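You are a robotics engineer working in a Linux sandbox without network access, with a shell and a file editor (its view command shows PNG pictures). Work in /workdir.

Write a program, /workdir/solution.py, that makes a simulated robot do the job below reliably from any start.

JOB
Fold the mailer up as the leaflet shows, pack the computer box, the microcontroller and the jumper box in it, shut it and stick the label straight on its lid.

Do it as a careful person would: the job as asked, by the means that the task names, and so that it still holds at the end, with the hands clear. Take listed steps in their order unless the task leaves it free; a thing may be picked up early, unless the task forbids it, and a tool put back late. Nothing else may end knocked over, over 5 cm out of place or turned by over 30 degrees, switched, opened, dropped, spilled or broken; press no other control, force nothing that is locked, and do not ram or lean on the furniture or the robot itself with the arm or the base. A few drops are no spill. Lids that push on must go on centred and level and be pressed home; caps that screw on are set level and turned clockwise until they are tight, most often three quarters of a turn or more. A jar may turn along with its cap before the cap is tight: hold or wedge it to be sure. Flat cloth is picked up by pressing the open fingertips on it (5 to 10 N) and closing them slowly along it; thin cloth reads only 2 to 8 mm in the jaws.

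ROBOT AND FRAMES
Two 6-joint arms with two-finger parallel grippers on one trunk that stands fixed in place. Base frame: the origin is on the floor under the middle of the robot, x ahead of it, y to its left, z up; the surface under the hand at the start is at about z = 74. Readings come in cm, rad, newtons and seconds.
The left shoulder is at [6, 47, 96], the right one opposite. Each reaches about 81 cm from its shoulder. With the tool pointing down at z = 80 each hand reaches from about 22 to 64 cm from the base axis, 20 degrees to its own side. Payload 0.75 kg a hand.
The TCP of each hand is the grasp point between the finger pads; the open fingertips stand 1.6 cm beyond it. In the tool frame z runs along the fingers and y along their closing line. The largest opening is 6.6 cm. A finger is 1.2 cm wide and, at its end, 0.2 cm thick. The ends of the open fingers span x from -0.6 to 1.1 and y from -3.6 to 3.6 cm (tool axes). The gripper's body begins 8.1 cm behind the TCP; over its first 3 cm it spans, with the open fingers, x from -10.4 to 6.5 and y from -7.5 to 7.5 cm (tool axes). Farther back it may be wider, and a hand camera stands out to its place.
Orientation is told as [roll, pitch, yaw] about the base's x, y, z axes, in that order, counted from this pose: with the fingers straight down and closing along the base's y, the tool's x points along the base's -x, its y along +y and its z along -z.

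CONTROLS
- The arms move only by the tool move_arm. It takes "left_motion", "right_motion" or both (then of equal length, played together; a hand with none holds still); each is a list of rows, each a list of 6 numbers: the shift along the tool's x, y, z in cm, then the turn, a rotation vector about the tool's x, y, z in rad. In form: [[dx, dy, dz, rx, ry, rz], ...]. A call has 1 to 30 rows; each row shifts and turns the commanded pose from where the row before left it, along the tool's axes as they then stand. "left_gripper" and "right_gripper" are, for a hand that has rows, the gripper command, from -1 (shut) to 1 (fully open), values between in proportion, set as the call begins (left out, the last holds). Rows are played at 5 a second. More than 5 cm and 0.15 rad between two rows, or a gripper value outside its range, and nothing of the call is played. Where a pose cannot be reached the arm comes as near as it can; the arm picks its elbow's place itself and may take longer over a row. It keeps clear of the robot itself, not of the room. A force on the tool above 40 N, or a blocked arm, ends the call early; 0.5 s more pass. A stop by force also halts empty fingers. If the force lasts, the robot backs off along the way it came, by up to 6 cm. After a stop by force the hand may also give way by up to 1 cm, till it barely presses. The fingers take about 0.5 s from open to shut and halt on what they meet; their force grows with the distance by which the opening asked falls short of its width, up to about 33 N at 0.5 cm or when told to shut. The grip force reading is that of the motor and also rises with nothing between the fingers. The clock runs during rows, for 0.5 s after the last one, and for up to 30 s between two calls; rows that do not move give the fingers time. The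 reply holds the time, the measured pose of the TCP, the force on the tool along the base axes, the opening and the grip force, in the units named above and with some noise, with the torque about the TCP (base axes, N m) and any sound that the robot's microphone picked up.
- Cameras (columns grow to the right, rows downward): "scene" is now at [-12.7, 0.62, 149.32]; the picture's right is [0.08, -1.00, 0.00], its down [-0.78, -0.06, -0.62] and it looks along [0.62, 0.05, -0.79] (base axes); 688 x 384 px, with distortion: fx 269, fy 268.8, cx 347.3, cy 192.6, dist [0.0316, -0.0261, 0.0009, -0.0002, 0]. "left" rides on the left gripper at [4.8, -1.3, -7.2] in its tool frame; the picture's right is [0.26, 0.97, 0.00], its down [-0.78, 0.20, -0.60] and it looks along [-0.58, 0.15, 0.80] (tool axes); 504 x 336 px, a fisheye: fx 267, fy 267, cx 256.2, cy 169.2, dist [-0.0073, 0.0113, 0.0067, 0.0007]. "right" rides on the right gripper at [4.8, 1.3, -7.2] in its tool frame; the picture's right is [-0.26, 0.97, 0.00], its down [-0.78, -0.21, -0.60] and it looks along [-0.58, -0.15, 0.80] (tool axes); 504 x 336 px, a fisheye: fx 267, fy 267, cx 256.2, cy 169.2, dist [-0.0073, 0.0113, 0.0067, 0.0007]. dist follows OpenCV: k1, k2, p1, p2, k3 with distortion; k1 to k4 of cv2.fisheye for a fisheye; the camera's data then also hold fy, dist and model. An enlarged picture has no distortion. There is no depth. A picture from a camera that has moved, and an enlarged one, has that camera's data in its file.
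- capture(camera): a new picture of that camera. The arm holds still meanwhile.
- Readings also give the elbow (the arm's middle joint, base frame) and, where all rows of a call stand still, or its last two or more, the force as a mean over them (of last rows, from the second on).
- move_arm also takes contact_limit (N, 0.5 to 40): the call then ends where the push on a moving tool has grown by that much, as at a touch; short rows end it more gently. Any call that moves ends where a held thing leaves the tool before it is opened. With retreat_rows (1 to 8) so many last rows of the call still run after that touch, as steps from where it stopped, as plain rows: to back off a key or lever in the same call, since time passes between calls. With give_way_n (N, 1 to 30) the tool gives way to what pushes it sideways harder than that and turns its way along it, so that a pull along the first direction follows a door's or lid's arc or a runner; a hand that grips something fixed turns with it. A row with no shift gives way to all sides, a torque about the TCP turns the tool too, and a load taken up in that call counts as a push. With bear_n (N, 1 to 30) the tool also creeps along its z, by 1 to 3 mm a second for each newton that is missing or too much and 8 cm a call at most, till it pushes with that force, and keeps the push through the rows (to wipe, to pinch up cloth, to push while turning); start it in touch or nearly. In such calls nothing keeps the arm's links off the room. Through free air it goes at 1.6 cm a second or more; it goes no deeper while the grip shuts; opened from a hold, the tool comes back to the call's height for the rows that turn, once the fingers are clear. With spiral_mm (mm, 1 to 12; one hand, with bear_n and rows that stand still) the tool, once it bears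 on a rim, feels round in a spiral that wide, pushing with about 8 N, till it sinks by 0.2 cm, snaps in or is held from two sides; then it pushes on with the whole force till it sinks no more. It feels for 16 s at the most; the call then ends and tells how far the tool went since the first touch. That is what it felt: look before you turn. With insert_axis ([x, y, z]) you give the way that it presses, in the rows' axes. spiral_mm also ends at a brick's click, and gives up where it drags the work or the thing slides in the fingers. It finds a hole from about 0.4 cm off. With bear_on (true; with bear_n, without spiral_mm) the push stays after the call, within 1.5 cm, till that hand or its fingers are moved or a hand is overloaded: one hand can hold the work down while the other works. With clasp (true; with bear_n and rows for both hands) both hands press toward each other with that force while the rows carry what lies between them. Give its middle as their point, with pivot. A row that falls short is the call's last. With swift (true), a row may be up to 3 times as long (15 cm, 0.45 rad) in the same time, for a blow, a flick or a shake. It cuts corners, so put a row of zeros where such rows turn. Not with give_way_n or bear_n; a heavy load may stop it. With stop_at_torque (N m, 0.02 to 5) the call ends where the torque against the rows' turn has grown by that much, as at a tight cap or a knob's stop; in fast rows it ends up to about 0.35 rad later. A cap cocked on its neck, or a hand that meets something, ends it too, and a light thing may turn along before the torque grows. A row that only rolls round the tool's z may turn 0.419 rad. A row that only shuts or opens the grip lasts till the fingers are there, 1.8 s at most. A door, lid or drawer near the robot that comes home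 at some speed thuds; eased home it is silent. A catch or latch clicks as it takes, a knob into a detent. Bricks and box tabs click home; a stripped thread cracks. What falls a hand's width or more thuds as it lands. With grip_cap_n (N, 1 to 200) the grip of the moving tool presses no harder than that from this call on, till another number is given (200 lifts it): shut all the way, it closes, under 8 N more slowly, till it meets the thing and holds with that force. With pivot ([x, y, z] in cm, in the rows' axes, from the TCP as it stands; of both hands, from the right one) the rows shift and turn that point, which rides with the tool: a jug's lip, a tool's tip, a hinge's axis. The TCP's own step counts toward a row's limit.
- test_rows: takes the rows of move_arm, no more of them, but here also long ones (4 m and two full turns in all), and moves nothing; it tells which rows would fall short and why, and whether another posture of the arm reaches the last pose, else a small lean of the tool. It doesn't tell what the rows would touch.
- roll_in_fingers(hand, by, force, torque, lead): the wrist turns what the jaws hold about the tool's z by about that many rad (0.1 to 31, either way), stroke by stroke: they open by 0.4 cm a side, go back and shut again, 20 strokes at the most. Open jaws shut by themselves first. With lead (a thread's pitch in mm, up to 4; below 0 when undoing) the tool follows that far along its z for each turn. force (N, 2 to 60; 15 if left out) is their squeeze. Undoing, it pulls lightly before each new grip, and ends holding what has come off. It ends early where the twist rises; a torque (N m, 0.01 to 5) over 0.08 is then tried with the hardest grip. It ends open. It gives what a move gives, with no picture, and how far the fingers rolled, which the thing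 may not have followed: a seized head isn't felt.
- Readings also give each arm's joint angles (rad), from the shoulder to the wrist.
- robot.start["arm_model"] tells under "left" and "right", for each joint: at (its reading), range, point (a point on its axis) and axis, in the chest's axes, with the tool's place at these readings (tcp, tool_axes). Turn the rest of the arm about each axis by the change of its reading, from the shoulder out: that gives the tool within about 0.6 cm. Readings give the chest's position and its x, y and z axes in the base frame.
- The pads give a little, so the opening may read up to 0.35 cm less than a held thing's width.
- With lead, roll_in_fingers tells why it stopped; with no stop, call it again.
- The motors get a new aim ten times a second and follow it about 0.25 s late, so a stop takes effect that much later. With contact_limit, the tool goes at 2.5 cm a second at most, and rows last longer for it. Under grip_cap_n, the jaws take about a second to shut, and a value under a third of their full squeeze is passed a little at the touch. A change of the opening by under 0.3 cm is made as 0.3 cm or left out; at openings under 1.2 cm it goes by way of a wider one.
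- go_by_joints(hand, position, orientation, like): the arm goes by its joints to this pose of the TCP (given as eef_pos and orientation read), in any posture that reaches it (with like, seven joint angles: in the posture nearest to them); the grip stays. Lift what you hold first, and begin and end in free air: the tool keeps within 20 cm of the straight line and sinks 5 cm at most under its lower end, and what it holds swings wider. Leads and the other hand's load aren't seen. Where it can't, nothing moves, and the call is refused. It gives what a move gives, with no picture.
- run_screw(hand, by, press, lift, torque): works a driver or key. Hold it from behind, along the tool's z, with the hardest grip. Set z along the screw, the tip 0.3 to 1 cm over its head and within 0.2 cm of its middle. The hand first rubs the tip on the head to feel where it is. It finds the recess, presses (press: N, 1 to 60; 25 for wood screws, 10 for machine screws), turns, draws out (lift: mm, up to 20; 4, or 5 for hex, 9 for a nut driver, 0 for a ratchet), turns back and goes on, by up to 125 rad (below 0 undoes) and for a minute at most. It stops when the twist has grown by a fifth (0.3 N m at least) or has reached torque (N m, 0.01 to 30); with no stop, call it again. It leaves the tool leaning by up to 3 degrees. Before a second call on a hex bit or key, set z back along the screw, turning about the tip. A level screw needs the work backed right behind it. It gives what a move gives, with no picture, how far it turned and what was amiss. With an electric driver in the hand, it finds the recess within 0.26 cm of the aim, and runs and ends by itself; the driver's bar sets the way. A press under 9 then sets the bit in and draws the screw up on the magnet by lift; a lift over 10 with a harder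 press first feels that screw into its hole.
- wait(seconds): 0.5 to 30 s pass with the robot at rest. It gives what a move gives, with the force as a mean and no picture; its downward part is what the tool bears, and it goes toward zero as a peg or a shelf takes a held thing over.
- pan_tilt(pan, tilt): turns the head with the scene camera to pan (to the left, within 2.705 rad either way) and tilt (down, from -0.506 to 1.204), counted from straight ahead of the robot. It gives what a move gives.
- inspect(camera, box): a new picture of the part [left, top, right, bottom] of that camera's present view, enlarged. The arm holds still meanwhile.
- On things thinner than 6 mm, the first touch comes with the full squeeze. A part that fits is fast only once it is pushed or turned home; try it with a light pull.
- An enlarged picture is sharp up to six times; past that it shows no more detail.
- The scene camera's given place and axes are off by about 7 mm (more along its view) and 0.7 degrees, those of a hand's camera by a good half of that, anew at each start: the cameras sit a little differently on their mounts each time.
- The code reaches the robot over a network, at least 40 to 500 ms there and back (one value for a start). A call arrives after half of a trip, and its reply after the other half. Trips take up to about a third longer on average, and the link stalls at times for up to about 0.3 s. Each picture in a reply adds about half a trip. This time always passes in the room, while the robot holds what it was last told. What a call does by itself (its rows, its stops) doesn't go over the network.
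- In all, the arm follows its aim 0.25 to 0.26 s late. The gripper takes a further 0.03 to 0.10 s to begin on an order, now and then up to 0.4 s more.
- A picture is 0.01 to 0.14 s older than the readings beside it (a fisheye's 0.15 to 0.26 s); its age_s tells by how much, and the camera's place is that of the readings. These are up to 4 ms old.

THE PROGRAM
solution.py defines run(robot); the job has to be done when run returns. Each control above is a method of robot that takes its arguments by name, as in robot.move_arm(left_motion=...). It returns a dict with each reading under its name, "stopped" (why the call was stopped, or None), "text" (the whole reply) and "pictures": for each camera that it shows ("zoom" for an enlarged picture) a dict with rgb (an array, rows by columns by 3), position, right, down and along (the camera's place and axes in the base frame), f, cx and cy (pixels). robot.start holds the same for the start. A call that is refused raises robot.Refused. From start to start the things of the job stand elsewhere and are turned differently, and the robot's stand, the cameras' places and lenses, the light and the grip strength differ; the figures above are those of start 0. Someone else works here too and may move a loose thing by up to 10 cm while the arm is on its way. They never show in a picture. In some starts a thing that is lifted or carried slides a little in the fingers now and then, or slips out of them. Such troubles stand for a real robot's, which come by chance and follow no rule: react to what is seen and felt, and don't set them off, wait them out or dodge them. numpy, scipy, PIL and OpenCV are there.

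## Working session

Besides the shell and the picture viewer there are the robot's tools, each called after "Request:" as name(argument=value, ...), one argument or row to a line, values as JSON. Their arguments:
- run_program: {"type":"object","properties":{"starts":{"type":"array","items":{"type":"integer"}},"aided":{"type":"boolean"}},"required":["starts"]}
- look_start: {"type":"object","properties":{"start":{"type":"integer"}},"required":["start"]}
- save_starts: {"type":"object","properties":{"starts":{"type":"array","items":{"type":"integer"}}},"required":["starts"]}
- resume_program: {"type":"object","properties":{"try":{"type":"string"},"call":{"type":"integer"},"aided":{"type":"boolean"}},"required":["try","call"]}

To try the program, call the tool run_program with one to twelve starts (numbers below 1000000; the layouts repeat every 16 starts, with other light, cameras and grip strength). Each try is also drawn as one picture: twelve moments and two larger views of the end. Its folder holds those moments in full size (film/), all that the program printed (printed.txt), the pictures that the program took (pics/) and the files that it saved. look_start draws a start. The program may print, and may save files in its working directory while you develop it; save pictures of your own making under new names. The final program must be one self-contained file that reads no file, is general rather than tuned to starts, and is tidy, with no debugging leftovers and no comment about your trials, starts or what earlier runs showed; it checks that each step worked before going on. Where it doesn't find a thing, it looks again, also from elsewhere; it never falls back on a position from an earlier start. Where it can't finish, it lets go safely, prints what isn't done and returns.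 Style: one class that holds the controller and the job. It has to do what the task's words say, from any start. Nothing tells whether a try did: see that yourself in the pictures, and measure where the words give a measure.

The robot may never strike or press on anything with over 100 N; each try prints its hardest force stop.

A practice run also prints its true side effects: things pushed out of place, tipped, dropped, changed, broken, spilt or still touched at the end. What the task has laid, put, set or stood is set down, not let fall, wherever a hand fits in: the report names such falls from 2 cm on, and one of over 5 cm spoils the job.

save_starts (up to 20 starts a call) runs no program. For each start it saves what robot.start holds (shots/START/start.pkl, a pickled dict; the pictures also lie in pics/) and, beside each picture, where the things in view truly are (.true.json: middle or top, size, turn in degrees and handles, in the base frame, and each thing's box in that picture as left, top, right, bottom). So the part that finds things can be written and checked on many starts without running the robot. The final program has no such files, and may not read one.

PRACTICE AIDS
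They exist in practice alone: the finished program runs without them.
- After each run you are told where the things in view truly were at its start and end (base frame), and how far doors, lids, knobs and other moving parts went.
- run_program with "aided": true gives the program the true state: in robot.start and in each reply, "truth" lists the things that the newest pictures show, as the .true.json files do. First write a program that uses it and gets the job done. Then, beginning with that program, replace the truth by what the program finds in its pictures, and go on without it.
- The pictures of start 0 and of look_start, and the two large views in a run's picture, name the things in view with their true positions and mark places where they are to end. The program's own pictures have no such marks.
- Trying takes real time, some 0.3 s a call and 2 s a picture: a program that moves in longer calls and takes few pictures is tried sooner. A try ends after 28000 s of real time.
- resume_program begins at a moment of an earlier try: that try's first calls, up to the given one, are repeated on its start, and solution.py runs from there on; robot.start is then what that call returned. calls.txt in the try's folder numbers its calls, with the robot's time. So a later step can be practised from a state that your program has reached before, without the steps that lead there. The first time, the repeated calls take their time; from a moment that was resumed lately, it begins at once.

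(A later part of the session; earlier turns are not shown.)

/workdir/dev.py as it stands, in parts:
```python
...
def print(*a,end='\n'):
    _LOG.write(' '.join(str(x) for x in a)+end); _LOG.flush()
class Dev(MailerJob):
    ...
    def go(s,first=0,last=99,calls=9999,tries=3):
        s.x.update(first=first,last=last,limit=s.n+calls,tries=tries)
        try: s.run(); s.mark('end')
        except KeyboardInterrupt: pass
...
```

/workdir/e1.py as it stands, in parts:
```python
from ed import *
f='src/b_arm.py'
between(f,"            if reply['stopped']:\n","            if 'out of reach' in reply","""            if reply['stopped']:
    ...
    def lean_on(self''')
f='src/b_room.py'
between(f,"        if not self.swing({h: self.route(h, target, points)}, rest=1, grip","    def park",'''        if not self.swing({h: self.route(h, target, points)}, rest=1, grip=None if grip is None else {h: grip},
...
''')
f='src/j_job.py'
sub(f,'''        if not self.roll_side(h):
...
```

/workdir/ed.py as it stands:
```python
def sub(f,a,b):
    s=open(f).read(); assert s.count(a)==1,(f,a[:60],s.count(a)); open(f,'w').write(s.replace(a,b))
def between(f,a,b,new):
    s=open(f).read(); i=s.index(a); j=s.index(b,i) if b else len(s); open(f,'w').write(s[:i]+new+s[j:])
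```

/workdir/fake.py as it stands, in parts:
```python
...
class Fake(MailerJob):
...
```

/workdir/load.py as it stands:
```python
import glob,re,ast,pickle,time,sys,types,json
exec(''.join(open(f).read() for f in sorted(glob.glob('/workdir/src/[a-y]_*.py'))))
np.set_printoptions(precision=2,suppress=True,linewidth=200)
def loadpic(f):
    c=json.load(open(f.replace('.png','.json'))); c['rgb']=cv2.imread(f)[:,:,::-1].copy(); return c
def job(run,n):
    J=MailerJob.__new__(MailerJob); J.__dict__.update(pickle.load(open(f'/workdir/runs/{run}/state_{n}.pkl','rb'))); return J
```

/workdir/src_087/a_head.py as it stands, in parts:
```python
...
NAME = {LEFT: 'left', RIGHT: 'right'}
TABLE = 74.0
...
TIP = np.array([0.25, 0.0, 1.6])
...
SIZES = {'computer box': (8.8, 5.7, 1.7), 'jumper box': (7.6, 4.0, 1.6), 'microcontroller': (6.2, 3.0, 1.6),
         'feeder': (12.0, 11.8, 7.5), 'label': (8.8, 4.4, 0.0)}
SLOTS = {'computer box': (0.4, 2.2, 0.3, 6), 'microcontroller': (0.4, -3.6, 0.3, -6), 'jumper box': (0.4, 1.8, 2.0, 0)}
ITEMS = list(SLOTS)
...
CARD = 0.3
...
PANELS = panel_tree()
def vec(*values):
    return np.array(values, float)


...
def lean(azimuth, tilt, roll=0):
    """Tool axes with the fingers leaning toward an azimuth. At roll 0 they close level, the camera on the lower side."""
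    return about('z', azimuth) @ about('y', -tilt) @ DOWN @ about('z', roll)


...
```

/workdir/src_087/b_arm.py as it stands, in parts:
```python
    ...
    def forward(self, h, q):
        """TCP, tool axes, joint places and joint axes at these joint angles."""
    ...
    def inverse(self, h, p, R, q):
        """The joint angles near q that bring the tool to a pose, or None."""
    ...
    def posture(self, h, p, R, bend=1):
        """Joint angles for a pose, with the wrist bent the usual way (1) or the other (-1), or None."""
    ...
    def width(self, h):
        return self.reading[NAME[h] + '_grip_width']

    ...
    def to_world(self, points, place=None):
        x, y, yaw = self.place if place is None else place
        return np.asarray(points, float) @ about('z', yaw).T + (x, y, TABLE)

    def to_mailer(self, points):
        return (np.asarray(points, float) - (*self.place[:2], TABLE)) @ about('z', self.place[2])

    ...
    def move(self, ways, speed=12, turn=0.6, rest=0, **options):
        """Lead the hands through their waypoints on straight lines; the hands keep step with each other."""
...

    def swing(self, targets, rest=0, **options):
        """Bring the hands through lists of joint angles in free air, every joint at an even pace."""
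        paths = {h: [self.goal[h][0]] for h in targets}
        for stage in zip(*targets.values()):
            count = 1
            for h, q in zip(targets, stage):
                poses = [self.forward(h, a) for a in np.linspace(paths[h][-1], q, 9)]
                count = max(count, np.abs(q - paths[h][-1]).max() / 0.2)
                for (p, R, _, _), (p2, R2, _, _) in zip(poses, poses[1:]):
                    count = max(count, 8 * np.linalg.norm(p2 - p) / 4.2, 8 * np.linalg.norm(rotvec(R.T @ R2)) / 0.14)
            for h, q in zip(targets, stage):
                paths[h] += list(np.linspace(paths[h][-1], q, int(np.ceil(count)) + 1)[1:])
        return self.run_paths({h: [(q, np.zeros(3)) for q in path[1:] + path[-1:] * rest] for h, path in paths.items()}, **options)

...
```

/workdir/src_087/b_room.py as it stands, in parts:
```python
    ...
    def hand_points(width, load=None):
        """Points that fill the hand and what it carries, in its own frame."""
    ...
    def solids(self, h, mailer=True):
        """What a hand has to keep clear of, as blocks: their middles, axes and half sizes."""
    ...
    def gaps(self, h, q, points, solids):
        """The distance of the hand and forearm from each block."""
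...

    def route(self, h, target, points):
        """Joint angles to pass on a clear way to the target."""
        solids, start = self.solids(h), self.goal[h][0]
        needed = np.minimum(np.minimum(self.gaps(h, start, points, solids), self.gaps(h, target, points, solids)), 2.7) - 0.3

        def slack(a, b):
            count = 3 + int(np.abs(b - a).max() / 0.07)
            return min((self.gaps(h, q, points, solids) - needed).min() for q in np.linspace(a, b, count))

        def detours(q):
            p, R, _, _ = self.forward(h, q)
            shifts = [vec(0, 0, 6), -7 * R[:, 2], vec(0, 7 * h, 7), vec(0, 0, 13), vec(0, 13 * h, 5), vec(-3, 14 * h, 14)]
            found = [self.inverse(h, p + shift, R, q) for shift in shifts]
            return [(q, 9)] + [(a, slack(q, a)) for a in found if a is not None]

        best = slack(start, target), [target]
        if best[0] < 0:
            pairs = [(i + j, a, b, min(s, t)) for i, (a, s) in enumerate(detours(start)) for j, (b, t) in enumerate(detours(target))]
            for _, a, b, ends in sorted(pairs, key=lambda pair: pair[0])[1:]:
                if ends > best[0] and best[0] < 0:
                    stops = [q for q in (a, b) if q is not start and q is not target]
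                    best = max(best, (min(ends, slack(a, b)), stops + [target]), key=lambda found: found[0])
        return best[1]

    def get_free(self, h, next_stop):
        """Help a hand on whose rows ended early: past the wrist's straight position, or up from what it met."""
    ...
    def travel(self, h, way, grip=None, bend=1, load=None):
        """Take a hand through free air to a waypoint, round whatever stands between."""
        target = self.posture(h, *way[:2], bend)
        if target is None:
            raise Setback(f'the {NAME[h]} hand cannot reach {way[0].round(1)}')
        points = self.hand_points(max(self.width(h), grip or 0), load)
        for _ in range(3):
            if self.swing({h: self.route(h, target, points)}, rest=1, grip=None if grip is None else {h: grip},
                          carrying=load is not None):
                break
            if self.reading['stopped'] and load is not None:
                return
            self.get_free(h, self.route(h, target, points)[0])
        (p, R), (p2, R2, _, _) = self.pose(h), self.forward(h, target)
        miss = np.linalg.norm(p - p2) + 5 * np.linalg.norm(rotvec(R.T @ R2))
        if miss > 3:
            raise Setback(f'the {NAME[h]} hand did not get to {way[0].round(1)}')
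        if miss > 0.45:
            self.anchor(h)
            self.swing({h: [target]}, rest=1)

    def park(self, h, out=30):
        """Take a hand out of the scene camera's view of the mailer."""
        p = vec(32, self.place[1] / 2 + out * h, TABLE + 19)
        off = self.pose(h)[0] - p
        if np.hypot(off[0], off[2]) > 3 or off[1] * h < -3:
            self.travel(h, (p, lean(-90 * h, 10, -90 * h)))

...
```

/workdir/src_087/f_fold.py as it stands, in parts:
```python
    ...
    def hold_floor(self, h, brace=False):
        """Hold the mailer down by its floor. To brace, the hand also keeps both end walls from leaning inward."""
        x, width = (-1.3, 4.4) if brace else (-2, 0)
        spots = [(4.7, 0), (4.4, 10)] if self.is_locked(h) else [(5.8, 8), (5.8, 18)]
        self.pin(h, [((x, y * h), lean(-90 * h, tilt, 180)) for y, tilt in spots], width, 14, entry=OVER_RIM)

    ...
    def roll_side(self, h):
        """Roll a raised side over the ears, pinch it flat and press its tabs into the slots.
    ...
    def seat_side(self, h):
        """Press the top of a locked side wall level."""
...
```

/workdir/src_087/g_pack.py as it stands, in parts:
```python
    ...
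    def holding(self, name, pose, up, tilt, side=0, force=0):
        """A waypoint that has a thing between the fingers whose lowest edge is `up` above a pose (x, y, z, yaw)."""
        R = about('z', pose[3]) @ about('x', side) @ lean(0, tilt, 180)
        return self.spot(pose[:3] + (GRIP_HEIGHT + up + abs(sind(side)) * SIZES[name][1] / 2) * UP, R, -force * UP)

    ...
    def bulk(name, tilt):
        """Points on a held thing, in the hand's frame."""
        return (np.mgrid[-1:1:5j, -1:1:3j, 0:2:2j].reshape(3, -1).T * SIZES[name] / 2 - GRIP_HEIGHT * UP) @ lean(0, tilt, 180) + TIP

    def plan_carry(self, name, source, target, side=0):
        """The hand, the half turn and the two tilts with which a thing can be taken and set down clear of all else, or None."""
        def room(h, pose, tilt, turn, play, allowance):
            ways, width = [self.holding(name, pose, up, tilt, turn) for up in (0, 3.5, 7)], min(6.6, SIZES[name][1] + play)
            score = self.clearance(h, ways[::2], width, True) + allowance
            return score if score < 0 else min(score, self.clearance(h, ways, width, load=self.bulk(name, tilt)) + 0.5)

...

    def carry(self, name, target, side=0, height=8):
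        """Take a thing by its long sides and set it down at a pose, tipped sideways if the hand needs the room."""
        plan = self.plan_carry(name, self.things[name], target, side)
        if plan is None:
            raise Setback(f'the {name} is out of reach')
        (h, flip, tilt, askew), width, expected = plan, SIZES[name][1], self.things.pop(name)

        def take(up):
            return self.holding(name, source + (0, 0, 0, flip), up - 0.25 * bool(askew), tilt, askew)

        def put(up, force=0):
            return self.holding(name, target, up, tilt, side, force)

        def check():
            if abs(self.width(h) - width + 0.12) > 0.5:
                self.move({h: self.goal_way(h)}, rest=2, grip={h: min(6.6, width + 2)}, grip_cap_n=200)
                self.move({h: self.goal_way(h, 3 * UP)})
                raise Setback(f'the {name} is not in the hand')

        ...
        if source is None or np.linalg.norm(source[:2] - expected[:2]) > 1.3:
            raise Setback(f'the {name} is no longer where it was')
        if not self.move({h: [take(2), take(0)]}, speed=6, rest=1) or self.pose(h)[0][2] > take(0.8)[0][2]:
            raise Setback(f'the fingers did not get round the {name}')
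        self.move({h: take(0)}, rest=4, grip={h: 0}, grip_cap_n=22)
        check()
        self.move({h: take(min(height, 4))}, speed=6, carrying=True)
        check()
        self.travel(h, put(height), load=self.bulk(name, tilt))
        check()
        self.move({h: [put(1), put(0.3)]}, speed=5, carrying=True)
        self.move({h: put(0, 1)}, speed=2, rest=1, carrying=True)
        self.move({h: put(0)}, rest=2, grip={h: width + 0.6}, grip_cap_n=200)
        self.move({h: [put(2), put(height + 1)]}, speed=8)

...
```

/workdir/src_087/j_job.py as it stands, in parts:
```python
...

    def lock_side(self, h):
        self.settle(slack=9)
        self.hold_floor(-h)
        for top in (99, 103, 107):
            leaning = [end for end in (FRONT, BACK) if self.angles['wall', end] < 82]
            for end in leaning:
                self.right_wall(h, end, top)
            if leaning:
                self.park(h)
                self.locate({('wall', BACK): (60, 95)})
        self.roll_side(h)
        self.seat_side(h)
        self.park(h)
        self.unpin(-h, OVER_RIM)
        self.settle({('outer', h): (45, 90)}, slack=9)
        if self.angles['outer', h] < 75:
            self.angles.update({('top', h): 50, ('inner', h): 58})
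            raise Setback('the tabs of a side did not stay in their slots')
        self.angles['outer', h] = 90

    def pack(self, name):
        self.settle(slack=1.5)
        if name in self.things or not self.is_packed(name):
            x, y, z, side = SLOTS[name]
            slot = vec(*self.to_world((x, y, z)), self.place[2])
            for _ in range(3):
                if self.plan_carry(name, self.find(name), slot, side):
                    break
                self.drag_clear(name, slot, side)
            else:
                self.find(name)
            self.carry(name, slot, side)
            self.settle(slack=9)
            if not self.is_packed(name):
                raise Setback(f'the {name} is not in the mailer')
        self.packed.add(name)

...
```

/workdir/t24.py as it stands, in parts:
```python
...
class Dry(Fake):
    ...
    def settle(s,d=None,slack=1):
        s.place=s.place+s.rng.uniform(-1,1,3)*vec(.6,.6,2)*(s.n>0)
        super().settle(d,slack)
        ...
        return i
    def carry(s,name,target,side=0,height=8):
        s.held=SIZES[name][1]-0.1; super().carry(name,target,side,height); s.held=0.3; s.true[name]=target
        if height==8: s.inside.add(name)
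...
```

View /workdir/tmp/b.png

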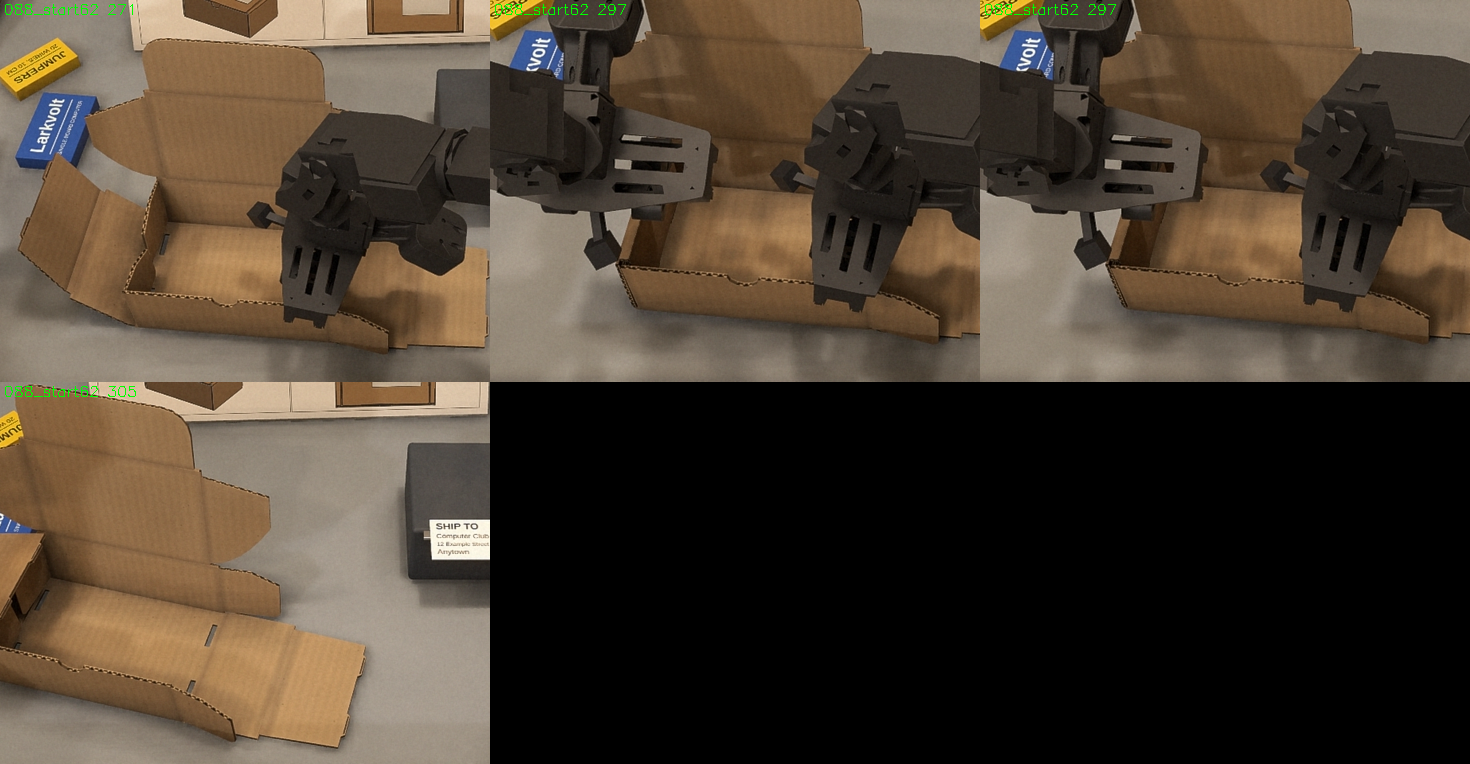

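```bash
cd /workdir && cat fake.py; cat > t54.py <<'E'
from fake import *
def case(run,n,place,h=1,verbose=True):
    c=Fake(); st=pickle.load(open(f'runs/{run}/state_{n}.pkl','rb')); 
    for k in ('offset','angles','things','strip','work_place','clear_of_feeder'): setattr(c,k,st[k])
    c.place=vec(*place); c.lim=1.0
    for g in NAME: c.park(g)
    c.hold_floor(-h); c.roll_side(h); c.seat_side(h); q0=c.goal[h][0]
    p = vec(32, c.place[1] / 2 + 30 * h, TABLE + 19); qb=c.posture(h,p,lean(-90*h,10,-90*h)); pts=c.hand_points(0); t=time.time(); r=c.route(h,qb,pts); sol=c.solids(h)
    print('q0',q0,'stops',len(r),time.time()-t)
    names=['deck','table']+list(c.things)+['mat']*3+['frames']+list(PANELS)+['other']*20
    for a,b in zip([q0]+r,r):
        print(' leg',b)
        for q in np.linspace(a,b,9):
            g=c.gaps(h,q,pts,sol); P,R,_,_=c.forward(h,q); print('    ',c.to_mailer(P+R@TIP).round(1),q[3:].round(2),names[g.argmin()],g.min().round(1))
case('088_start62',254,(33.2,12.6,-5.4))
E
python3 t54.py
```

```text
# offline dry run: ideal arms, reports tight spots
from load import *
class Fake(MailerJob):
    lim=0.8; card=False; quiet=False
    def __init__(s,run='062_start3',n=294):
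        s.__dict__.update(pickle.load(open(f'/workdir/runs/{run}/state_{n}.pkl','rb'))); s.w={1:0,-1:0}; s.strip=(-69,69); s.label_grip=vec(*LABEL_GRIP); s.n=0; s.rows=0; s.notes=[]; s.held=0.3
        s.reading['stopped']=None
    def joints(s,h): return s.goal[h][0]
    def width(s,h): return s.w[h]
    def force(s,h): return -s.goal[h][1]
    def anchor(s,h): pass
    def call(s,control,**k): s.n+=1; return {}
    def where(s):
        f=sys._getframe(); out=[]
        while f:
            if f.f_code.co_name not in('where','call','move','run_paths','swing','run','<module>','lean_on','glide') and f.f_locals.get('self') is s: out.append(f'{f.f_code.co_name}:{f.f_lineno}')
            f=f.f_back
        return '<'.join(out[:2])
    def run_paths(s,paths,grip=None,carrying=False,**o):
        w=s.where()
        for h,g in (grip or {}).items(): s.w[h]=g or (s.held if 'grip_cap_n' in o else 0)
        if 'roll_side' in w and o.get('grip_cap_n')==200: s.clicks+=2
        for h,path in paths.items():
            s.n+=1+len(path)//31; s.rows+=len(path); card=s.card or w.startswith('travel')
            sol=s.solids(h); N=['deck','table']+list(s.things)+['mat','cells','case','frames']+list(map(str,PANELS))+['hand']*12; P=s.hand_points(s.w[h]); G=[]
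            Q=np.array([s.goal[h][0]]+[q for q,_ in path]); jump=np.abs(np.diff(Q,axis=0)).max()
            for q,push in path[::2]+path[-1:]:
                g=s.gaps(h,q,P,sol); p,R,_,_=s.forward(h,q); p2,R2=s.order(h,q,push); qq=s.inverse(h,p2,R2,q)
                if qq is None: s.notes.append(f'{w} h{h} command out of reach')
                else: g[0]=s.gaps(h,qq,P,[c[:1] for c in sol])[0]-1.2
                g[1]+=1.6
                if not w.startswith('travel'): g[6+len(s.things):6+len(s.things)+len(PANELS)]=s.gaps(h,q,P[P[:,2]<-5],sol)[6+len(s.things):6+len(s.things)+len(PANELS)] if s.card else 9
                G.append(g)
            g=np.min(G,0); bad=[(N[i],round(float(g[i]),1)) for i in np.argsort(g)[:3] if g[i]<s.lim and not(N[i] in ITEMS and g[i]>-1.0 and ('carry' in w or 'pin' in w))]
            if bad or jump>0.35: s.notes.append(f'{w} h{h} {bad}'+(f' jump {jump:.2f}' if jump>0.35 else ''))
            s.goal[h]=path[-1]
        return True
    def jump(s,h,q=None): s.goal[h]=s.posture(h,vec(30,30*h,100),DOWN) if q is None else q,np.zeros(3)
    def report(s,tag=''):
        print(f'-- {tag} calls {s.n} rows {s.rows}',*dict.fromkeys(s.notes),sep='\n   '); s.notes=[]
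q0 [ 0.95  0.16  2.23  2.49 -0.55 -1.76] stops 3 1.3880460262298584
 leg [ 0.79 -0.16  2.33  2.7  -0.68 -2.14]
     [-0.9  8.1  9. ] [ 2.49 -0.55 -1.76] ('top', 1) 2.2
     [-0.8  9.  10. ] [ 2.52 -0.57 -1.81] tuck 3.1
     [-0.7  9.9 11. ] [ 2.54 -0.58 -1.85] tuck 3.8
     [-0.8 10.8 11.9] [ 2.57 -0.6  -1.9 ] tuck 4.6
     [-0.8 11.6 12.8] [ 2.59 -0.62 -1.95] tuck 5.7
     [-0.9 12.5 13.7] [ 2.62 -0.63 -2.  ] ('wing', 1) 6.6
     [-1.1 13.4 14.5] [ 2.64 -0.65 -2.04] ('wing', 1) 6.8
     [-1.3 14.2 15.3] [ 2.67 -0.66 -2.09] ('wing', 1) 7.1
     [-1.6 15.1 16. ] [ 2.7  -0.68 -2.14] ('wing', 1) 7.5
 leg [ 0.27 -0.26  2.1   0.18  1.26  0.22]
     [-1.6 15.1 16. ] [ 2.7  -0.68 -2.14] ('wing', 1) 7.5
     [ 4.9 13.5 20.7] [ 2.38 -0.44 -1.84] ('wing', 1) 3.4
     [ 8.5 11.1 25.5] [ 2.07 -0.19 -1.55] tuck 4.3
     [ 9.3  8.6 29.1] [ 1.75  0.05 -1.25] tuck 6.1
     [ 7.9  6.9 30.5] [ 1.44  0.29 -0.96] tuck 6.9
     [ 5.3  7.1 29.6] [ 1.12  0.53 -0.66] tuck 6.1
     [ 2.3  9.8 27.1] [ 0.81  0.78 -0.37] tuck 6.1
     [-0.7 15.4 24.6] [ 0.49  1.02 -0.07] ('wing', 1) 10.0
     [-3.6 23.2 23.4] [0.18 1.26 0.22] ('wing', 1) 15.0
 leg [ 0.27 -0.18  2.24  0.19  1.05  0.18]
     [-3.6 23.2 23.4] [0.18 1.26 0.22] ('wing', 1) 15.0
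     [-3.6 23.2 22.7] [0.18 1.24 0.22] ('wing', 1) 14.6
     [-3.5 23.1 21.9] [0.18 1.21 0.21] ('wing', 1) 14.3
     [-3.5 23.1 21.1] [0.18 1.18 0.2 ] ('wing', 1) 14.0
     [-3.5 23.1 20.4] [0.19 1.16 0.2 ] ('wing', 1) 13.8
     [-3.5 23.1 19.6] [0.19 1.13 0.19] ('wing', 1) 13.5
     [-3.5 23.1 18.9] [0.19 1.1  0.19] ('wing', 1) 13.3
     [-3.6 23.2 18.2] [0.19 1.08 0.18] ('wing', 1) 13.0
     [-3.6 23.2 17.4] [0.19 1.05 0.18] ('wing', 1) 12.8
```

```bash
cd /workdir && ls runs/088_start62/film; ls -d runs/*_start14 runs/*_start30 runs/*_start46 2>/dev/null; for d in $(ls -d runs/0[78]*_start14 runs/0[78]*_start30 2>/dev/null); do echo $d; grep -E "roll_side 1 |seat_side 1|job is done|Not done" -A1 $d/log.txt | cut -c1-150 | head -7; done; for s in 48 50 51 52 54 55 56 58 59 60 61 62; do echo -n "$s: "; grep -E "\] (roll_side|seat_side) 1" -A1 runs/088_start$s/log.txt | tr -d '\n' | sed -E 's/ +/ /g; s/err \[[^]]*\]//' | cut -c1-250; echo; done | grep -v '^$'
```

```text
00_0s.png
01_39s.png
02_75s.png
03_90s.png
04_124s.png
05_164s.png
06_206s.png
07_292s.png
08_407s.png
09_508s.png
10_597s.png
11_669s.png
runs/039_start14
runs/073_start14
runs/074_start14
runs/077_start14
runs/078_start14
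runs/080_start30
runs/073_start14
runs/074_start14
Not done: folding the left side; folding the right side; packing the computer box; packing the microcontroller; packing the jumper box; folding the le
== mark 395 end t=901.6
runs/077_start14
  [327-355] roll_side 1 -> 0.00       M [32.7, 12.3] -2.0  {'Lwall top': 34, 'Linner': 79, 'Louter': 52, 'Lfront ear': 89}
setback: the tabs of a side did not click into their slots
--
  [372-400] roll_side 1 -> 0.00       M [32.4, 12.2] -1.0  {}
setback: the tabs of a side did not click into their slots
--
Not done: locking the side on the left; folding the ears in on the right; raising the side on the right; locking the side on the right; packing the co
runs/078_start14
  [268-306] roll_side 1 -> 1.00       M [33.7, 11.7] -4.0  {'Lback ear': 90, 'Lwall top': 83, 'Linner': 97, 'Louter': 90, 'Lfront ear': 90}
  [307-310] seat_side 1 
== mark 314 turn_ears_in (-1,) cpu=21 t=639.8
--
The job is done.
== mark 640 end t=1351.8
runs/080_start30
  [241-260] roll_side 1        M [32.8, 12.0] -1.0  {'Linner': 98, 'Lwall top': 81, 'Lback ear': 90, 'Louter': 90, 'Lfront ear': 90}
  [261-264] seat_side 1 
  [269] locate [32.8 12.2 -1.5] err [-0.1  0.2 -0.5] share 0.84 outL:91/90
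48:  [248-267] roll_side 1 M [33.8, -1.3] -7.0 {'Louter': 90, 'Lwall top': 81, 'Lback ear': 90, 'Linner': 98, 'Lfront ear': 90} [268-271] seat_side 1 [276] locate [34.2 -0.7 -6.4]  share 0.77 winL:0/9 winR:0/-11
50:  [230-249] roll_side 1 M [34.2, 8.7] -7.0 {'Linner': 99, 'Lback ear': 90, 'Lwall top': 80, 'Louter': 90, 'Lfront ear': 90} [250-253] seat_side 1 [258] locate [34.1 9.5 -6.5]  share 0.81 outL:92/90
51:  [218-254] roll_side 1 M [33.6, 2.4] -5.0 {'Louter': 90, 'Lwall top': 81, 'Lfront ear': 90, 'Linner': 98, 'Lback ear': 90} [255-258] seat_side 1 [263] locate [34.2 2.5 -6. ]  share 0.80 winR:0/-14
52:  [243-280] roll_side 1 M [34.7, 7.3] -3.0 {'Louter': 90, 'Lwall top': 80, 'Lback ear': 90, 'Linner': 99, 'Lfront ear': 90} [281-284] seat_side 1 [290] locate [34.8 7.6 -2.1]  share 0.84 outL:92/90 topL:90/81
54:  [253-286] roll_side 1 M [33.2, 3.5] -7.0 {'Lfront ear': 90, 'Louter': 90, 'Lwall top': 81, 'Linner': 99, 'Lback ear': 90} [287-290] seat_side 1 [295] locate [34.3 3.8 -6.8]  share 0.81 winL:0/10
55:  [234-267] roll_side 1 M [33.4, 7.9] -3.0 {'Lback ear': 90, 'Louter': 90, 'Lwall top': 81, 'Linner': 98, 'Lfront ear': 90} [268-271] seat_side 1 [276] locate [33.2 8.2 -1.7]  share 0.83 outL:92/90
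56:  [233-262] roll_side 1 M [33.8, -2.1] -6.0 {'Linner': 98, 'Lwall top': 81, 'Louter': 90, 'Lback ear': 90, 'Lfront ear': 90} [263-266] seat_side 1 [271] locate [33.7 -1.8 -5.2]  share 0.82 
58:  [245-272] roll_side 1 M [33.6, 8.6] -5.0 {'Linner': 97, 'Lwall top': 82, 'Louter': 90, 'Lfront ear': 90, 'Lback ear': 90} [273-276] seat_side 1 [281] locate [34.1 8.7 -3.3]  share 0.82 outL:92/90 topL:90/83
59:  [246-271] roll_side 1 M [33.3, 8.1] -4.0 {'Linner': 98, 'Lwall top': 81, 'Louter': 90, 'Lfront ear': 90, 'Lback ear': 90} [272-275] seat_side 1 [280] locate [33.5 8.1 -4.3]  share 0.81 outL:92/90
60:  [247-280] roll_side 1 M [33.7, -6.1] -5.0 {'Lwall top': 80, 'Louter': 90, 'Linner': 99, 'Lback ear': 90, 'Lfront ear': 90} [281-284] seat_side 1 [289] locate [34.2 -5.8 -6.2]  share 0.70 earBR:0/-9 earFR:0/-10 winR:0/-12
61:  [229-252] roll_side 1 M [34.0, 8.0] -4.0 {'Lwall top': 80, 'Louter': 90, 'Linner': 99, 'Lfront ear': 90, 'Lback ear': 90} [253-256] seat_side 1 [261] locate [34.5 8.3 -4.3]  share 0.77 outL:92/90
62:  [271-296] roll_side 1 M [33.4, 12.5] -5.0 {'Linner': 99, 'Lwall top': 80, 'Lback ear': 90, 'Louter': 90, 'Lfront ear': 90} [297-300] seat_side 1 [305] locate [ 34.9 21.2 -13.9]  share 0.54 outL:55/51 topL:90/48 innL:90/62 winL:0/11
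```

```bash
cd /workdir && grep -l "tabs of a side" runs/*/log.txt | while read f; do echo "$f $(grep -c 'tabs of a side' $f) $(grep -E 'job is done|Not done' $f | cut -c1-50)"; done; sed -n '/def right_wall/,/def roll_side/p' src/f_fold.py
```

```text
runs/074_start5/log.txt 3 Not done: folding the left side; folding the right
runs/074_start8/log.txt 2 Not done: folding the left side; folding the right
runs/077_start0/log.txt 2 Not done: locking the side on the left; folding th
runs/077_start1/log.txt 2 Not done: locking the side on the right; packing t
runs/077_start10/log.txt 1 Not done: locking the side on the right; packing t
runs/077_start14/log.txt 2 Not done: locking the side on the left; folding th
runs/077_start15/log.txt 1 Not done: locking the side on the right; packing t
runs/078_start0/log.txt 2 Not done: locking the side on the right; packing t
runs/078_start1/log.txt 2 Not done: locking the side on the right; packing t
runs/078_start10/log.txt 2 Not done: locking the side on the right; packing t
runs/078_start12/log.txt 2 Not done: locking the side on the right; packing t
runs/078_start13/log.txt 2 Not done: locking the side on the right; packing t
runs/078_start15/log.txt 2 Not done: locking the side on the left; folding th
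runs/078_start7/log.txt 2 Not done: locking the side on the left; folding th
runs/078_start8/log.txt 2 Not done: locking the side on the left; folding th
runs/079_start4/log.txt 2 
runs/079_start8/log.txt 2 Not done: locking the side on the right; packing t
runs/088_start62/log.txt 1 Not done: locking the side on the left; folding th
    def right_wall(self, h, end, top):
        """Push an end wall upright again, which its ear has levered outward."""
        def front(angle, height=5.0, force=0):
            return self.way(self.wall_point(FRONT, angle, height, 6.3 * h, 0.9), lean(-90 * h, 16, -90 * h), (force, 0, 0))

        def back(angle, y=10.5, gap=0.75):
            return self.way(self.wall_point(BACK, angle, 11.3, y * h, gap), lean(-90 * h, 55, -90 * h))

        first = min(self.angles['wall', end], 78)
        if end == FRONT:
            self.travel(h, front(first - 16, 9.5), 0)
            self.move({h: front(first - 16, 6)})
            self.move({h: [front(first), front(top - 4, force=2)]}, speed=5, rest=4)
            self.move({h: [front(68, 6), front(68, 10)]})
        else:
            self.travel(h, back(first - 7, 16, 1.5), 0)
            self.move({h: back(first - 7, 10.5, 1.5)})
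            self.move({h: [back(first + 5), back(88), back(top)]}, speed=6, rest=4)
            self.move({h: [back(85), back(74), back(74, 17)]})
        self.angles['wall', end] = 85

    def roll_side(self, h):
```

```bash
cd /workdir && cp -r src src_088 && python3 - <<'E'
from ed import *
between('src/b_room.py','    def route(self, h, target, points):','        best = slack(start, target), [target]','''    def route(self, h, target, points, loaded):
        """Joint angles to pass on a clear way to the target. With a load, or as the wrist bends through, the card gets more room."""
        solids, start = self.solids(h), self.goal[h][0]
        ends = [(self.forward(h, q)[0], self.gaps(h, q, points, solids)) for q in (start, target)]
        wary = (loaded or start[4] * target[4] < 0) * np.isclose(solids[2][:, 2], CARD / 2)

        def spare(q):
            p = self.forward(h, q)[0]
            needed = np.min([gaps + 0.2 * wary * np.linalg.norm(p - end) for end, gaps in ends] + [2.7 + 2.3 * wary], axis=0)
            return (self.gaps(h, q, points, solids) - needed).min() + 0.3

        def slack(a, b):
            return min(map(spare, np.linspace(a, b, 3 + int(np.abs(b - a).max() / 0.07))))

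        def detours(q):
            p, R, _, _ = self.forward(h, q)
            shifts = [vec(0, 0, 6), -7 * R[:, 2], vec(0, 7 * h, 7), vec(0, 0, 13), vec(0, 13 * h, 5), vec(-3, 14 * h, 14)]
            if wary.any():
                shifts += [vec(0, 21 * h, 5), vec(5, 10 * h, 3), vec(-7, 18 * h, 5)]
            found = [self.inverse(h, p + shift, R, q) for shift in shifts]
            return [(q, 9)] + [(a, slack(q, a)) for a in found if a is not None]

''')
sub('src/b_room.py','''            pairs = [(i + j, a, b, min(s, t)) for i, (a, s) in enumerate(detours(start)) for j, (b, t) in enumerate(detours(target))]
            for _, a, b, ends in sorted(pairs, key=lambda pair: pair[0])[1:]:
                if ends > best[0] and best[0] < 0:
                    stops = [q for q in (a, b) if q is not start and q is not target]
                    best = max(best, (min(ends, slack(a, b)), stops + [target]), key=lambda found: found[0])
''','''            pairs = itertools.product(enumerate(detours(start)), enumerate(detours(target)))
            for (_, (a, leaving)), (_, (b, arriving)) in sorted(pairs, key=lambda pair: pair[0][0] + pair[1][0])[1:]:
                if best[0] < min(leaving, arriving, 0):
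                    stops = [q for q in (a, b) if q is not start and q is not target]
                    best = max(best, (min(leaving, arriving, slack(a, b)), stops + [target]), key=lambda found: found[0])
''')
sub('src/b_room.py','''        points = self.hand_points(max(self.width(h), grip or 0), load)
        for _ in range(3):
            if self.swing({h: self.route(h, target, points)}, rest=1, grip=None if grip is None else {h: grip},
                          carrying=load is not None):
                break
            if self.reading['stopped'] and load is not None:
                return
            self.get_free(h, self.route(h, target, points)[0])
''','''        points, loaded = self.hand_points(max(self.width(h), grip or 0), load), load is not None
        for _ in range(3):
            if self.swing({h: self.route(h, target, points, loaded)}, rest=1, pace=0.7 if loaded else 1,
                          grip=None if grip is None else {h: grip}, carrying=loaded):
                break
            if self.reading['stopped'] and loaded:
                return
            self.get_free(h, self.route(h, target, points, loaded)[0])
''')
sub('src/b_arm.py','def swing(self, targets, rest=0, **options):','def swing(self, targets, rest=0, pace=1, **options):')
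sub('src/b_arm.py','int(np.ceil(count)) + 1)[1:])','int(np.ceil(count / pace)) + 1)[1:])')
sub('src/g_pack.py','''    def carry(self, name, target, side=0, height=8):
        """Take a thing by its long sides and set it down at a pose, tipped sideways if the hand needs the room."""
''','''    def carry(self, name, target, side=0, height=8, entry=0):
        """Take a thing by its long sides and set it down at a pose, tipped sideways if the hand needs the room.

        The hand comes and leaves by a place that lies `entry` nearer to the robot."""
''')
sub('src/g_pack.py','''        def put(up, force=0):
            return self.holding(name, target, up, tilt, side, force)
''','''        def put(up, force=0, back=0):
            return self.holding(name, target - (back, 0, 0, 0), up, tilt, side, force)
''')
sub('src/g_pack.py','''        self.travel(h, put(height), load=self.bulk(name, tilt))
        check()
        self.move({h: [put(1), put(0.3)]}, speed=5, carrying=True)
''','''        self.travel(h, put(height + entry / 3, 0, entry), load=self.bulk(name, tilt))
        check()
        self.move({h: [put(height), put(1), put(0.3)]}, speed=5, carrying=True)
''')
sub('src/g_pack.py',"self.move({h: [put(2), put(height + 1)]}, speed=8)","self.move({h: [put(2), put(height), put(height + 1, 0, entry)]}, speed=8)")
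sub('src/j_job.py',"self.carry(name, slot, side)","self.carry(name, slot, side, entry=4.5)")
sub('src/j_job.py','''    def lock_side(self, h):
        self.settle(slack=9)''','''    def lock_side(self, h):
        self.settle(slack=3)''')
sub('t24.py',"def carry(s,name,target,side=0,height=8):","def carry(s,name,target,side=0,height=8,entry=0):")
sub('t24.py',"super().carry(name,target,side,height)","super().carry(name,target,side,height,entry)")
E
grep -n "def _f" -B3 -A12 dev.py | head -50
cat > t55.py <<'E'
from load import *
from multiprocessing import Pool
def study(a):
    s,n,place,src,name=a
    c=job(f'088_start{s}',n); c.place=vec(*place); src=vec(src[0],src[1],TABLE,src[2]); c.things={k:v for k,v in c.things.items() if k not in ITEMS}; c.things[name]=src
    for h in NAME: c.goal[h]=c.posture(h,vec(32,place[1]/2+37*h,TABLE+19),lean(-90*h,10,-90*h)),np.zeros(3)
    x,y,z,side=SLOTS[name]; slot=vec(*c.to_world((x,y,z)),c.place[2])
    plan=c.plan_carry(name,src,slot,side)
    if plan is None: return f'{s} {name[:4]} {src[[0,1,3]].round(0)} no plan'
    h,flip,tilt,askew=plan; c.things.pop(name)
    a=c.holding(name,src+(0,0,0,flip),4,tilt,askew); b=c.holding(name,slot-(4.5,0,0,0),9.5,tilt,side)
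    qa,qb=c.posture(h,*a[:2]),c.posture(h,*b[:2]); c.goal[h]=qa,np.zeros(3)
    if qb is None: return f'{s} {name[:4]} staging out of reach {plan}'
    pts=c.hand_points(SIZES[name][1],c.bulk(name,tilt)); t=time.time(); r=c.route(h,qb,pts,True); t=time.time()-t; sol=c.solids(h)
    names=np.array(['deck','table']+list(c.things)+['mat']*3+['frames']+list(map(str,PANELS))+['other']*12); card=np.isclose(sol[2][:,2],CARD/2)
    g=np.concatenate([[c.gaps(h,q,pts,sol) for q in np.linspace(q0,q1,20)] for q0,q1 in zip([qa]+r,r)])
    gc=g[:,card].min(1); go=g[:,~card].min(0); nn=names[:len(card)][~card]
    return f'{s} {name[:4]} {src[[0,1,3]].round(0)} {plan[:3]} stops {len(r)} {t:.0f}s card start {gc[0]:.1f} end {gc[-1]:.1f} min {gc[5:].min():.1f} other {nn[go.argmin()]} {go.min():.1f} q5 {qb[4]:.2f}'
base={48:(386,(33.4,-0.6,-5.4),(53.3,15.5,-6.2)),56:(376,(33.4,-1.1,-5.7),(51.4,15.8,-75.9)),59:(378,(33.6,8,-3.1),(56.7,24,-6.3)),61:(384,(34,6.5,-6),(52.2,25.8,-92.1))}
jobs=[(s,*a,'computer box') for s,a in base.items()]
rng=np.random.default_rng(1)
for s,(n,place,src) in base.items():
    for k in range(3): jobs.append((s,n,place,(rng.uniform(48,62),place[1]+rng.uniform(5,26),rng.uniform(-90,90)),('computer box','jumper box','jumper box')[k]))
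    for k in range(2): jobs.append((s,n,place,(rng.uniform(24,36),place[1]-rng.uniform(24,29),rng.uniform(-90,90)),'microcontroller'))
with Pool(2) as p: print(*p.map(study,jobs),sep='\n')
E
OMP_NUM_THREADS=1 python3 t55.py; sed -i 's/r=c.route(h,qb,pts)/r=c.route(h,qb,pts,False)/; s/np.linspace(a,b,9)/np.linspace(a,b,5)/' t54.py; python3 t54.py
```

```text
132-        try: s.run(); s.mark('end')
133-        except KeyboardInterrupt: pass
134-for _n in('slide_mailer','tow_mailer','lift_ear','raise_wall','draw_ear','fold_ear','raise_side','right_wall','roll_side','seat_side','carry','drag_clear','fold_wing','crease_tuck','shut_lid','peel_label','lay_label'):
135:    def _f(s,*a,_n=_n,**k):
136-        n=s.n; r=getattr(MailerJob,_n)(s,*a,**k); print(f'  [{n}-{s.n}] {_n}',*[np.round(x,1) if not isinstance(x,str) else x for x in a],'' if r is None else f'-> {r*1:.2f}',end='')
137-        if _n in TELL: s.look((3,0,6),23)
138-        else: print()
139-        return r
140-    setattr(Dev,_n,_f)
141-def guarded(f):
142-    def run(robot):
143-        try: f(start(robot))
144-        except Exception: print(traceback.format_exc()[-900:])
145-    return run
48 comp [53. 16. -6.] (1, 0, 16) stops 3 2s card start 2.5 end 3.4 min 3.4 other table 4.0 q5 1.16
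56 comp [ 51.  16. -76.] (1, 0, 16) stops 3 7s card start 4.9 end 3.4 min 3.4 other frames 3.8 q5 1.18
59 comp [57. 24. -6.] (1, 0, 16) stops 3 2s card start 3.0 end 3.4 min 3.0 other table 4.0 q5 0.99
61 comp [ 52.  26. -92.] (1, 0, 16) stops 3 6s card start 8.3 end 3.4 min 3.4 other table 4.0 q5 1.00
48 comp [ 55.  24. -64.] (1, 0, 22) stops 3 7s card start 13.0 end 3.4 min 3.4 other frames 2.0 q5 1.11
48 jump [ 61.  11. -14.] (1, 0, 22) stops 3 2s card start 5.0 end 5.1 min 5.1 other table 4.0 q5 1.01
48 jump [60. 13.  9.] (1, 0, 16) stops 3 2s card start 4.7 end 5.1 min 5.1 other table 4.0 q5 1.06
48 micr [ 24. -28.   7.] (-1, 180, 16) stops 3 2s card start 9.8 end 3.4 min 3.4 other deck 3.3 q5 1.18
48 micr [ 28. -29. -35.] (-1, 180, 16) stops 3 2s card start 9.9 end 3.4 min 3.4 other table 4.0 q5 1.18
56 comp [ 54.   7. -17.] no plan
56 jump [51.  9. 45.] (1, 180, 16) stops 3 6s card start 5.2 end 5.1 min 5.1 other table 4.0 q5 1.07
56 jump [52. 14. 87.] (1, 180, 16) stops 3 7s card start 5.8 end 5.1 min 5.0 other table 4.0 q5 1.07
56 micr [ 36. -29.   7.] (-1, 0, 16) stops 2 1s card start 7.7 end 3.4 min 3.4 other label 0.7 q5 1.17
56 micr [ 27. -26.  85.] (-1, 180, 16) stops 3 1s card start 5.9 end 3.4 min 3.4 other table 4.0 q5 1.17
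59 comp [55. 15. 22.] (1, 0, 16) stops 3 2s card start 1.2 end 3.4 min 2.4 other table 4.0 q5 0.99
59 jump [59. 26. 75.] (1, 0, 16) stops 3 3s card start 9.8 end 5.1 min 5.1 other table 4.0 q5 0.91
59 jump [49. 24. -7.] (1, 180, 16) stops 3 5s card start 4.8 end 5.1 min 5.1 other table 4.0 q5 0.91
59 micr [ 25. -19.  63.] (-1, 180, 16) stops 3 1s card start 4.0 end 3.4 min 3.4 other table 4.0 q5 1.43
59 micr [ 31. -17.  61.] (-1, 0, 16) stops 2 2s card start 10.6 end 3.4 min 3.4 other table 4.0 q5 1.43
61 comp [55. 22. 46.] (1, 0, 16) stops 3 2s card start 2.3 end 3.4 min 3.1 other table 4.0 q5 1.00
61 jump [50. 29. 33.] (1, 180, 16) stops 3 4s card start 9.1 end 5.1 min 5.1 other frames 2.5 q5 0.92
61 jump [59. 16. 54.] (1, 0, 16) stops 3 3s card start 4.5 end 5.1 min 5.1 other table 4.0 q5 0.92
61 micr [ 26. -18.  64.] (-1, 180, 16) stops 2 1s card start 3.4 end 3.4 min 3.4 other table 4.0 q5 1.40
61 micr [ 34. -22.  -5.] (-1, 0, 16) stops 2 1s card start 8.3 end 3.4 min 3.4 other mat 3.7 q5 1.40
q0 [ 0.95  0.16  2.23  2.49 -0.55 -1.76] stops 3 2.077202320098877
 leg [ 0.6  -0.24  2.49  2.73 -0.54 -2.32]
     [-0.9  8.1  9. ] [ 2.49 -0.55 -1.76] ('top', 1) 2.2
     [-0.6 11.6 10.7] [ 2.55 -0.55 -1.9 ] tuck 3.7
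     [-0.8 14.9 12. ] [ 2.61 -0.55 -2.04] ('wing', 1) 6.5
     [-1.3 18.1 13.2] [ 2.67 -0.54 -2.18] ('wing', 1) 8.0
     [-2.1 21.  14. ] [ 2.73 -0.54 -2.32] ('wing', 1) 10.3
 leg [ 0.27 -0.26  2.1   0.18  1.26  0.22]
     [-2.1 21.  14. ] [ 2.73 -0.54 -2.32] ('wing', 1) 10.3
     [ 7.8 16.3 23.5] [ 2.09 -0.09 -1.69] ('wing', 1) 6.6
     [ 7.2 10.2 28.8] [ 1.46  0.36 -1.05] tuck 6.0
     [ 1.5 11.4 26.3] [ 0.82  0.81 -0.42] tuck 7.0
     [-3.6 23.2 23.4] [0.18 1.26 0.22] ('wing', 1) 15.0
 leg [ 0.27 -0.18  2.24  0.19  1.05  0.18]
     [-3.6 23.2 23.4] [0.18 1.26 0.22] ('wing', 1) 15.0
     [-3.5 23.1 21.9] [0.18 1.21 0.21] ('wing', 1) 14.3
     [-3.5 23.1 20.4] [0.19 1.16 0.2 ] ('wing', 1) 13.8
     [-3.5 23.1 18.9] [0.19 1.1  0.19] ('wing', 1) 13.3
     [-3.6 23.2 17.4] [0.19 1.05 0.18] ('wing', 1) 12.8
```

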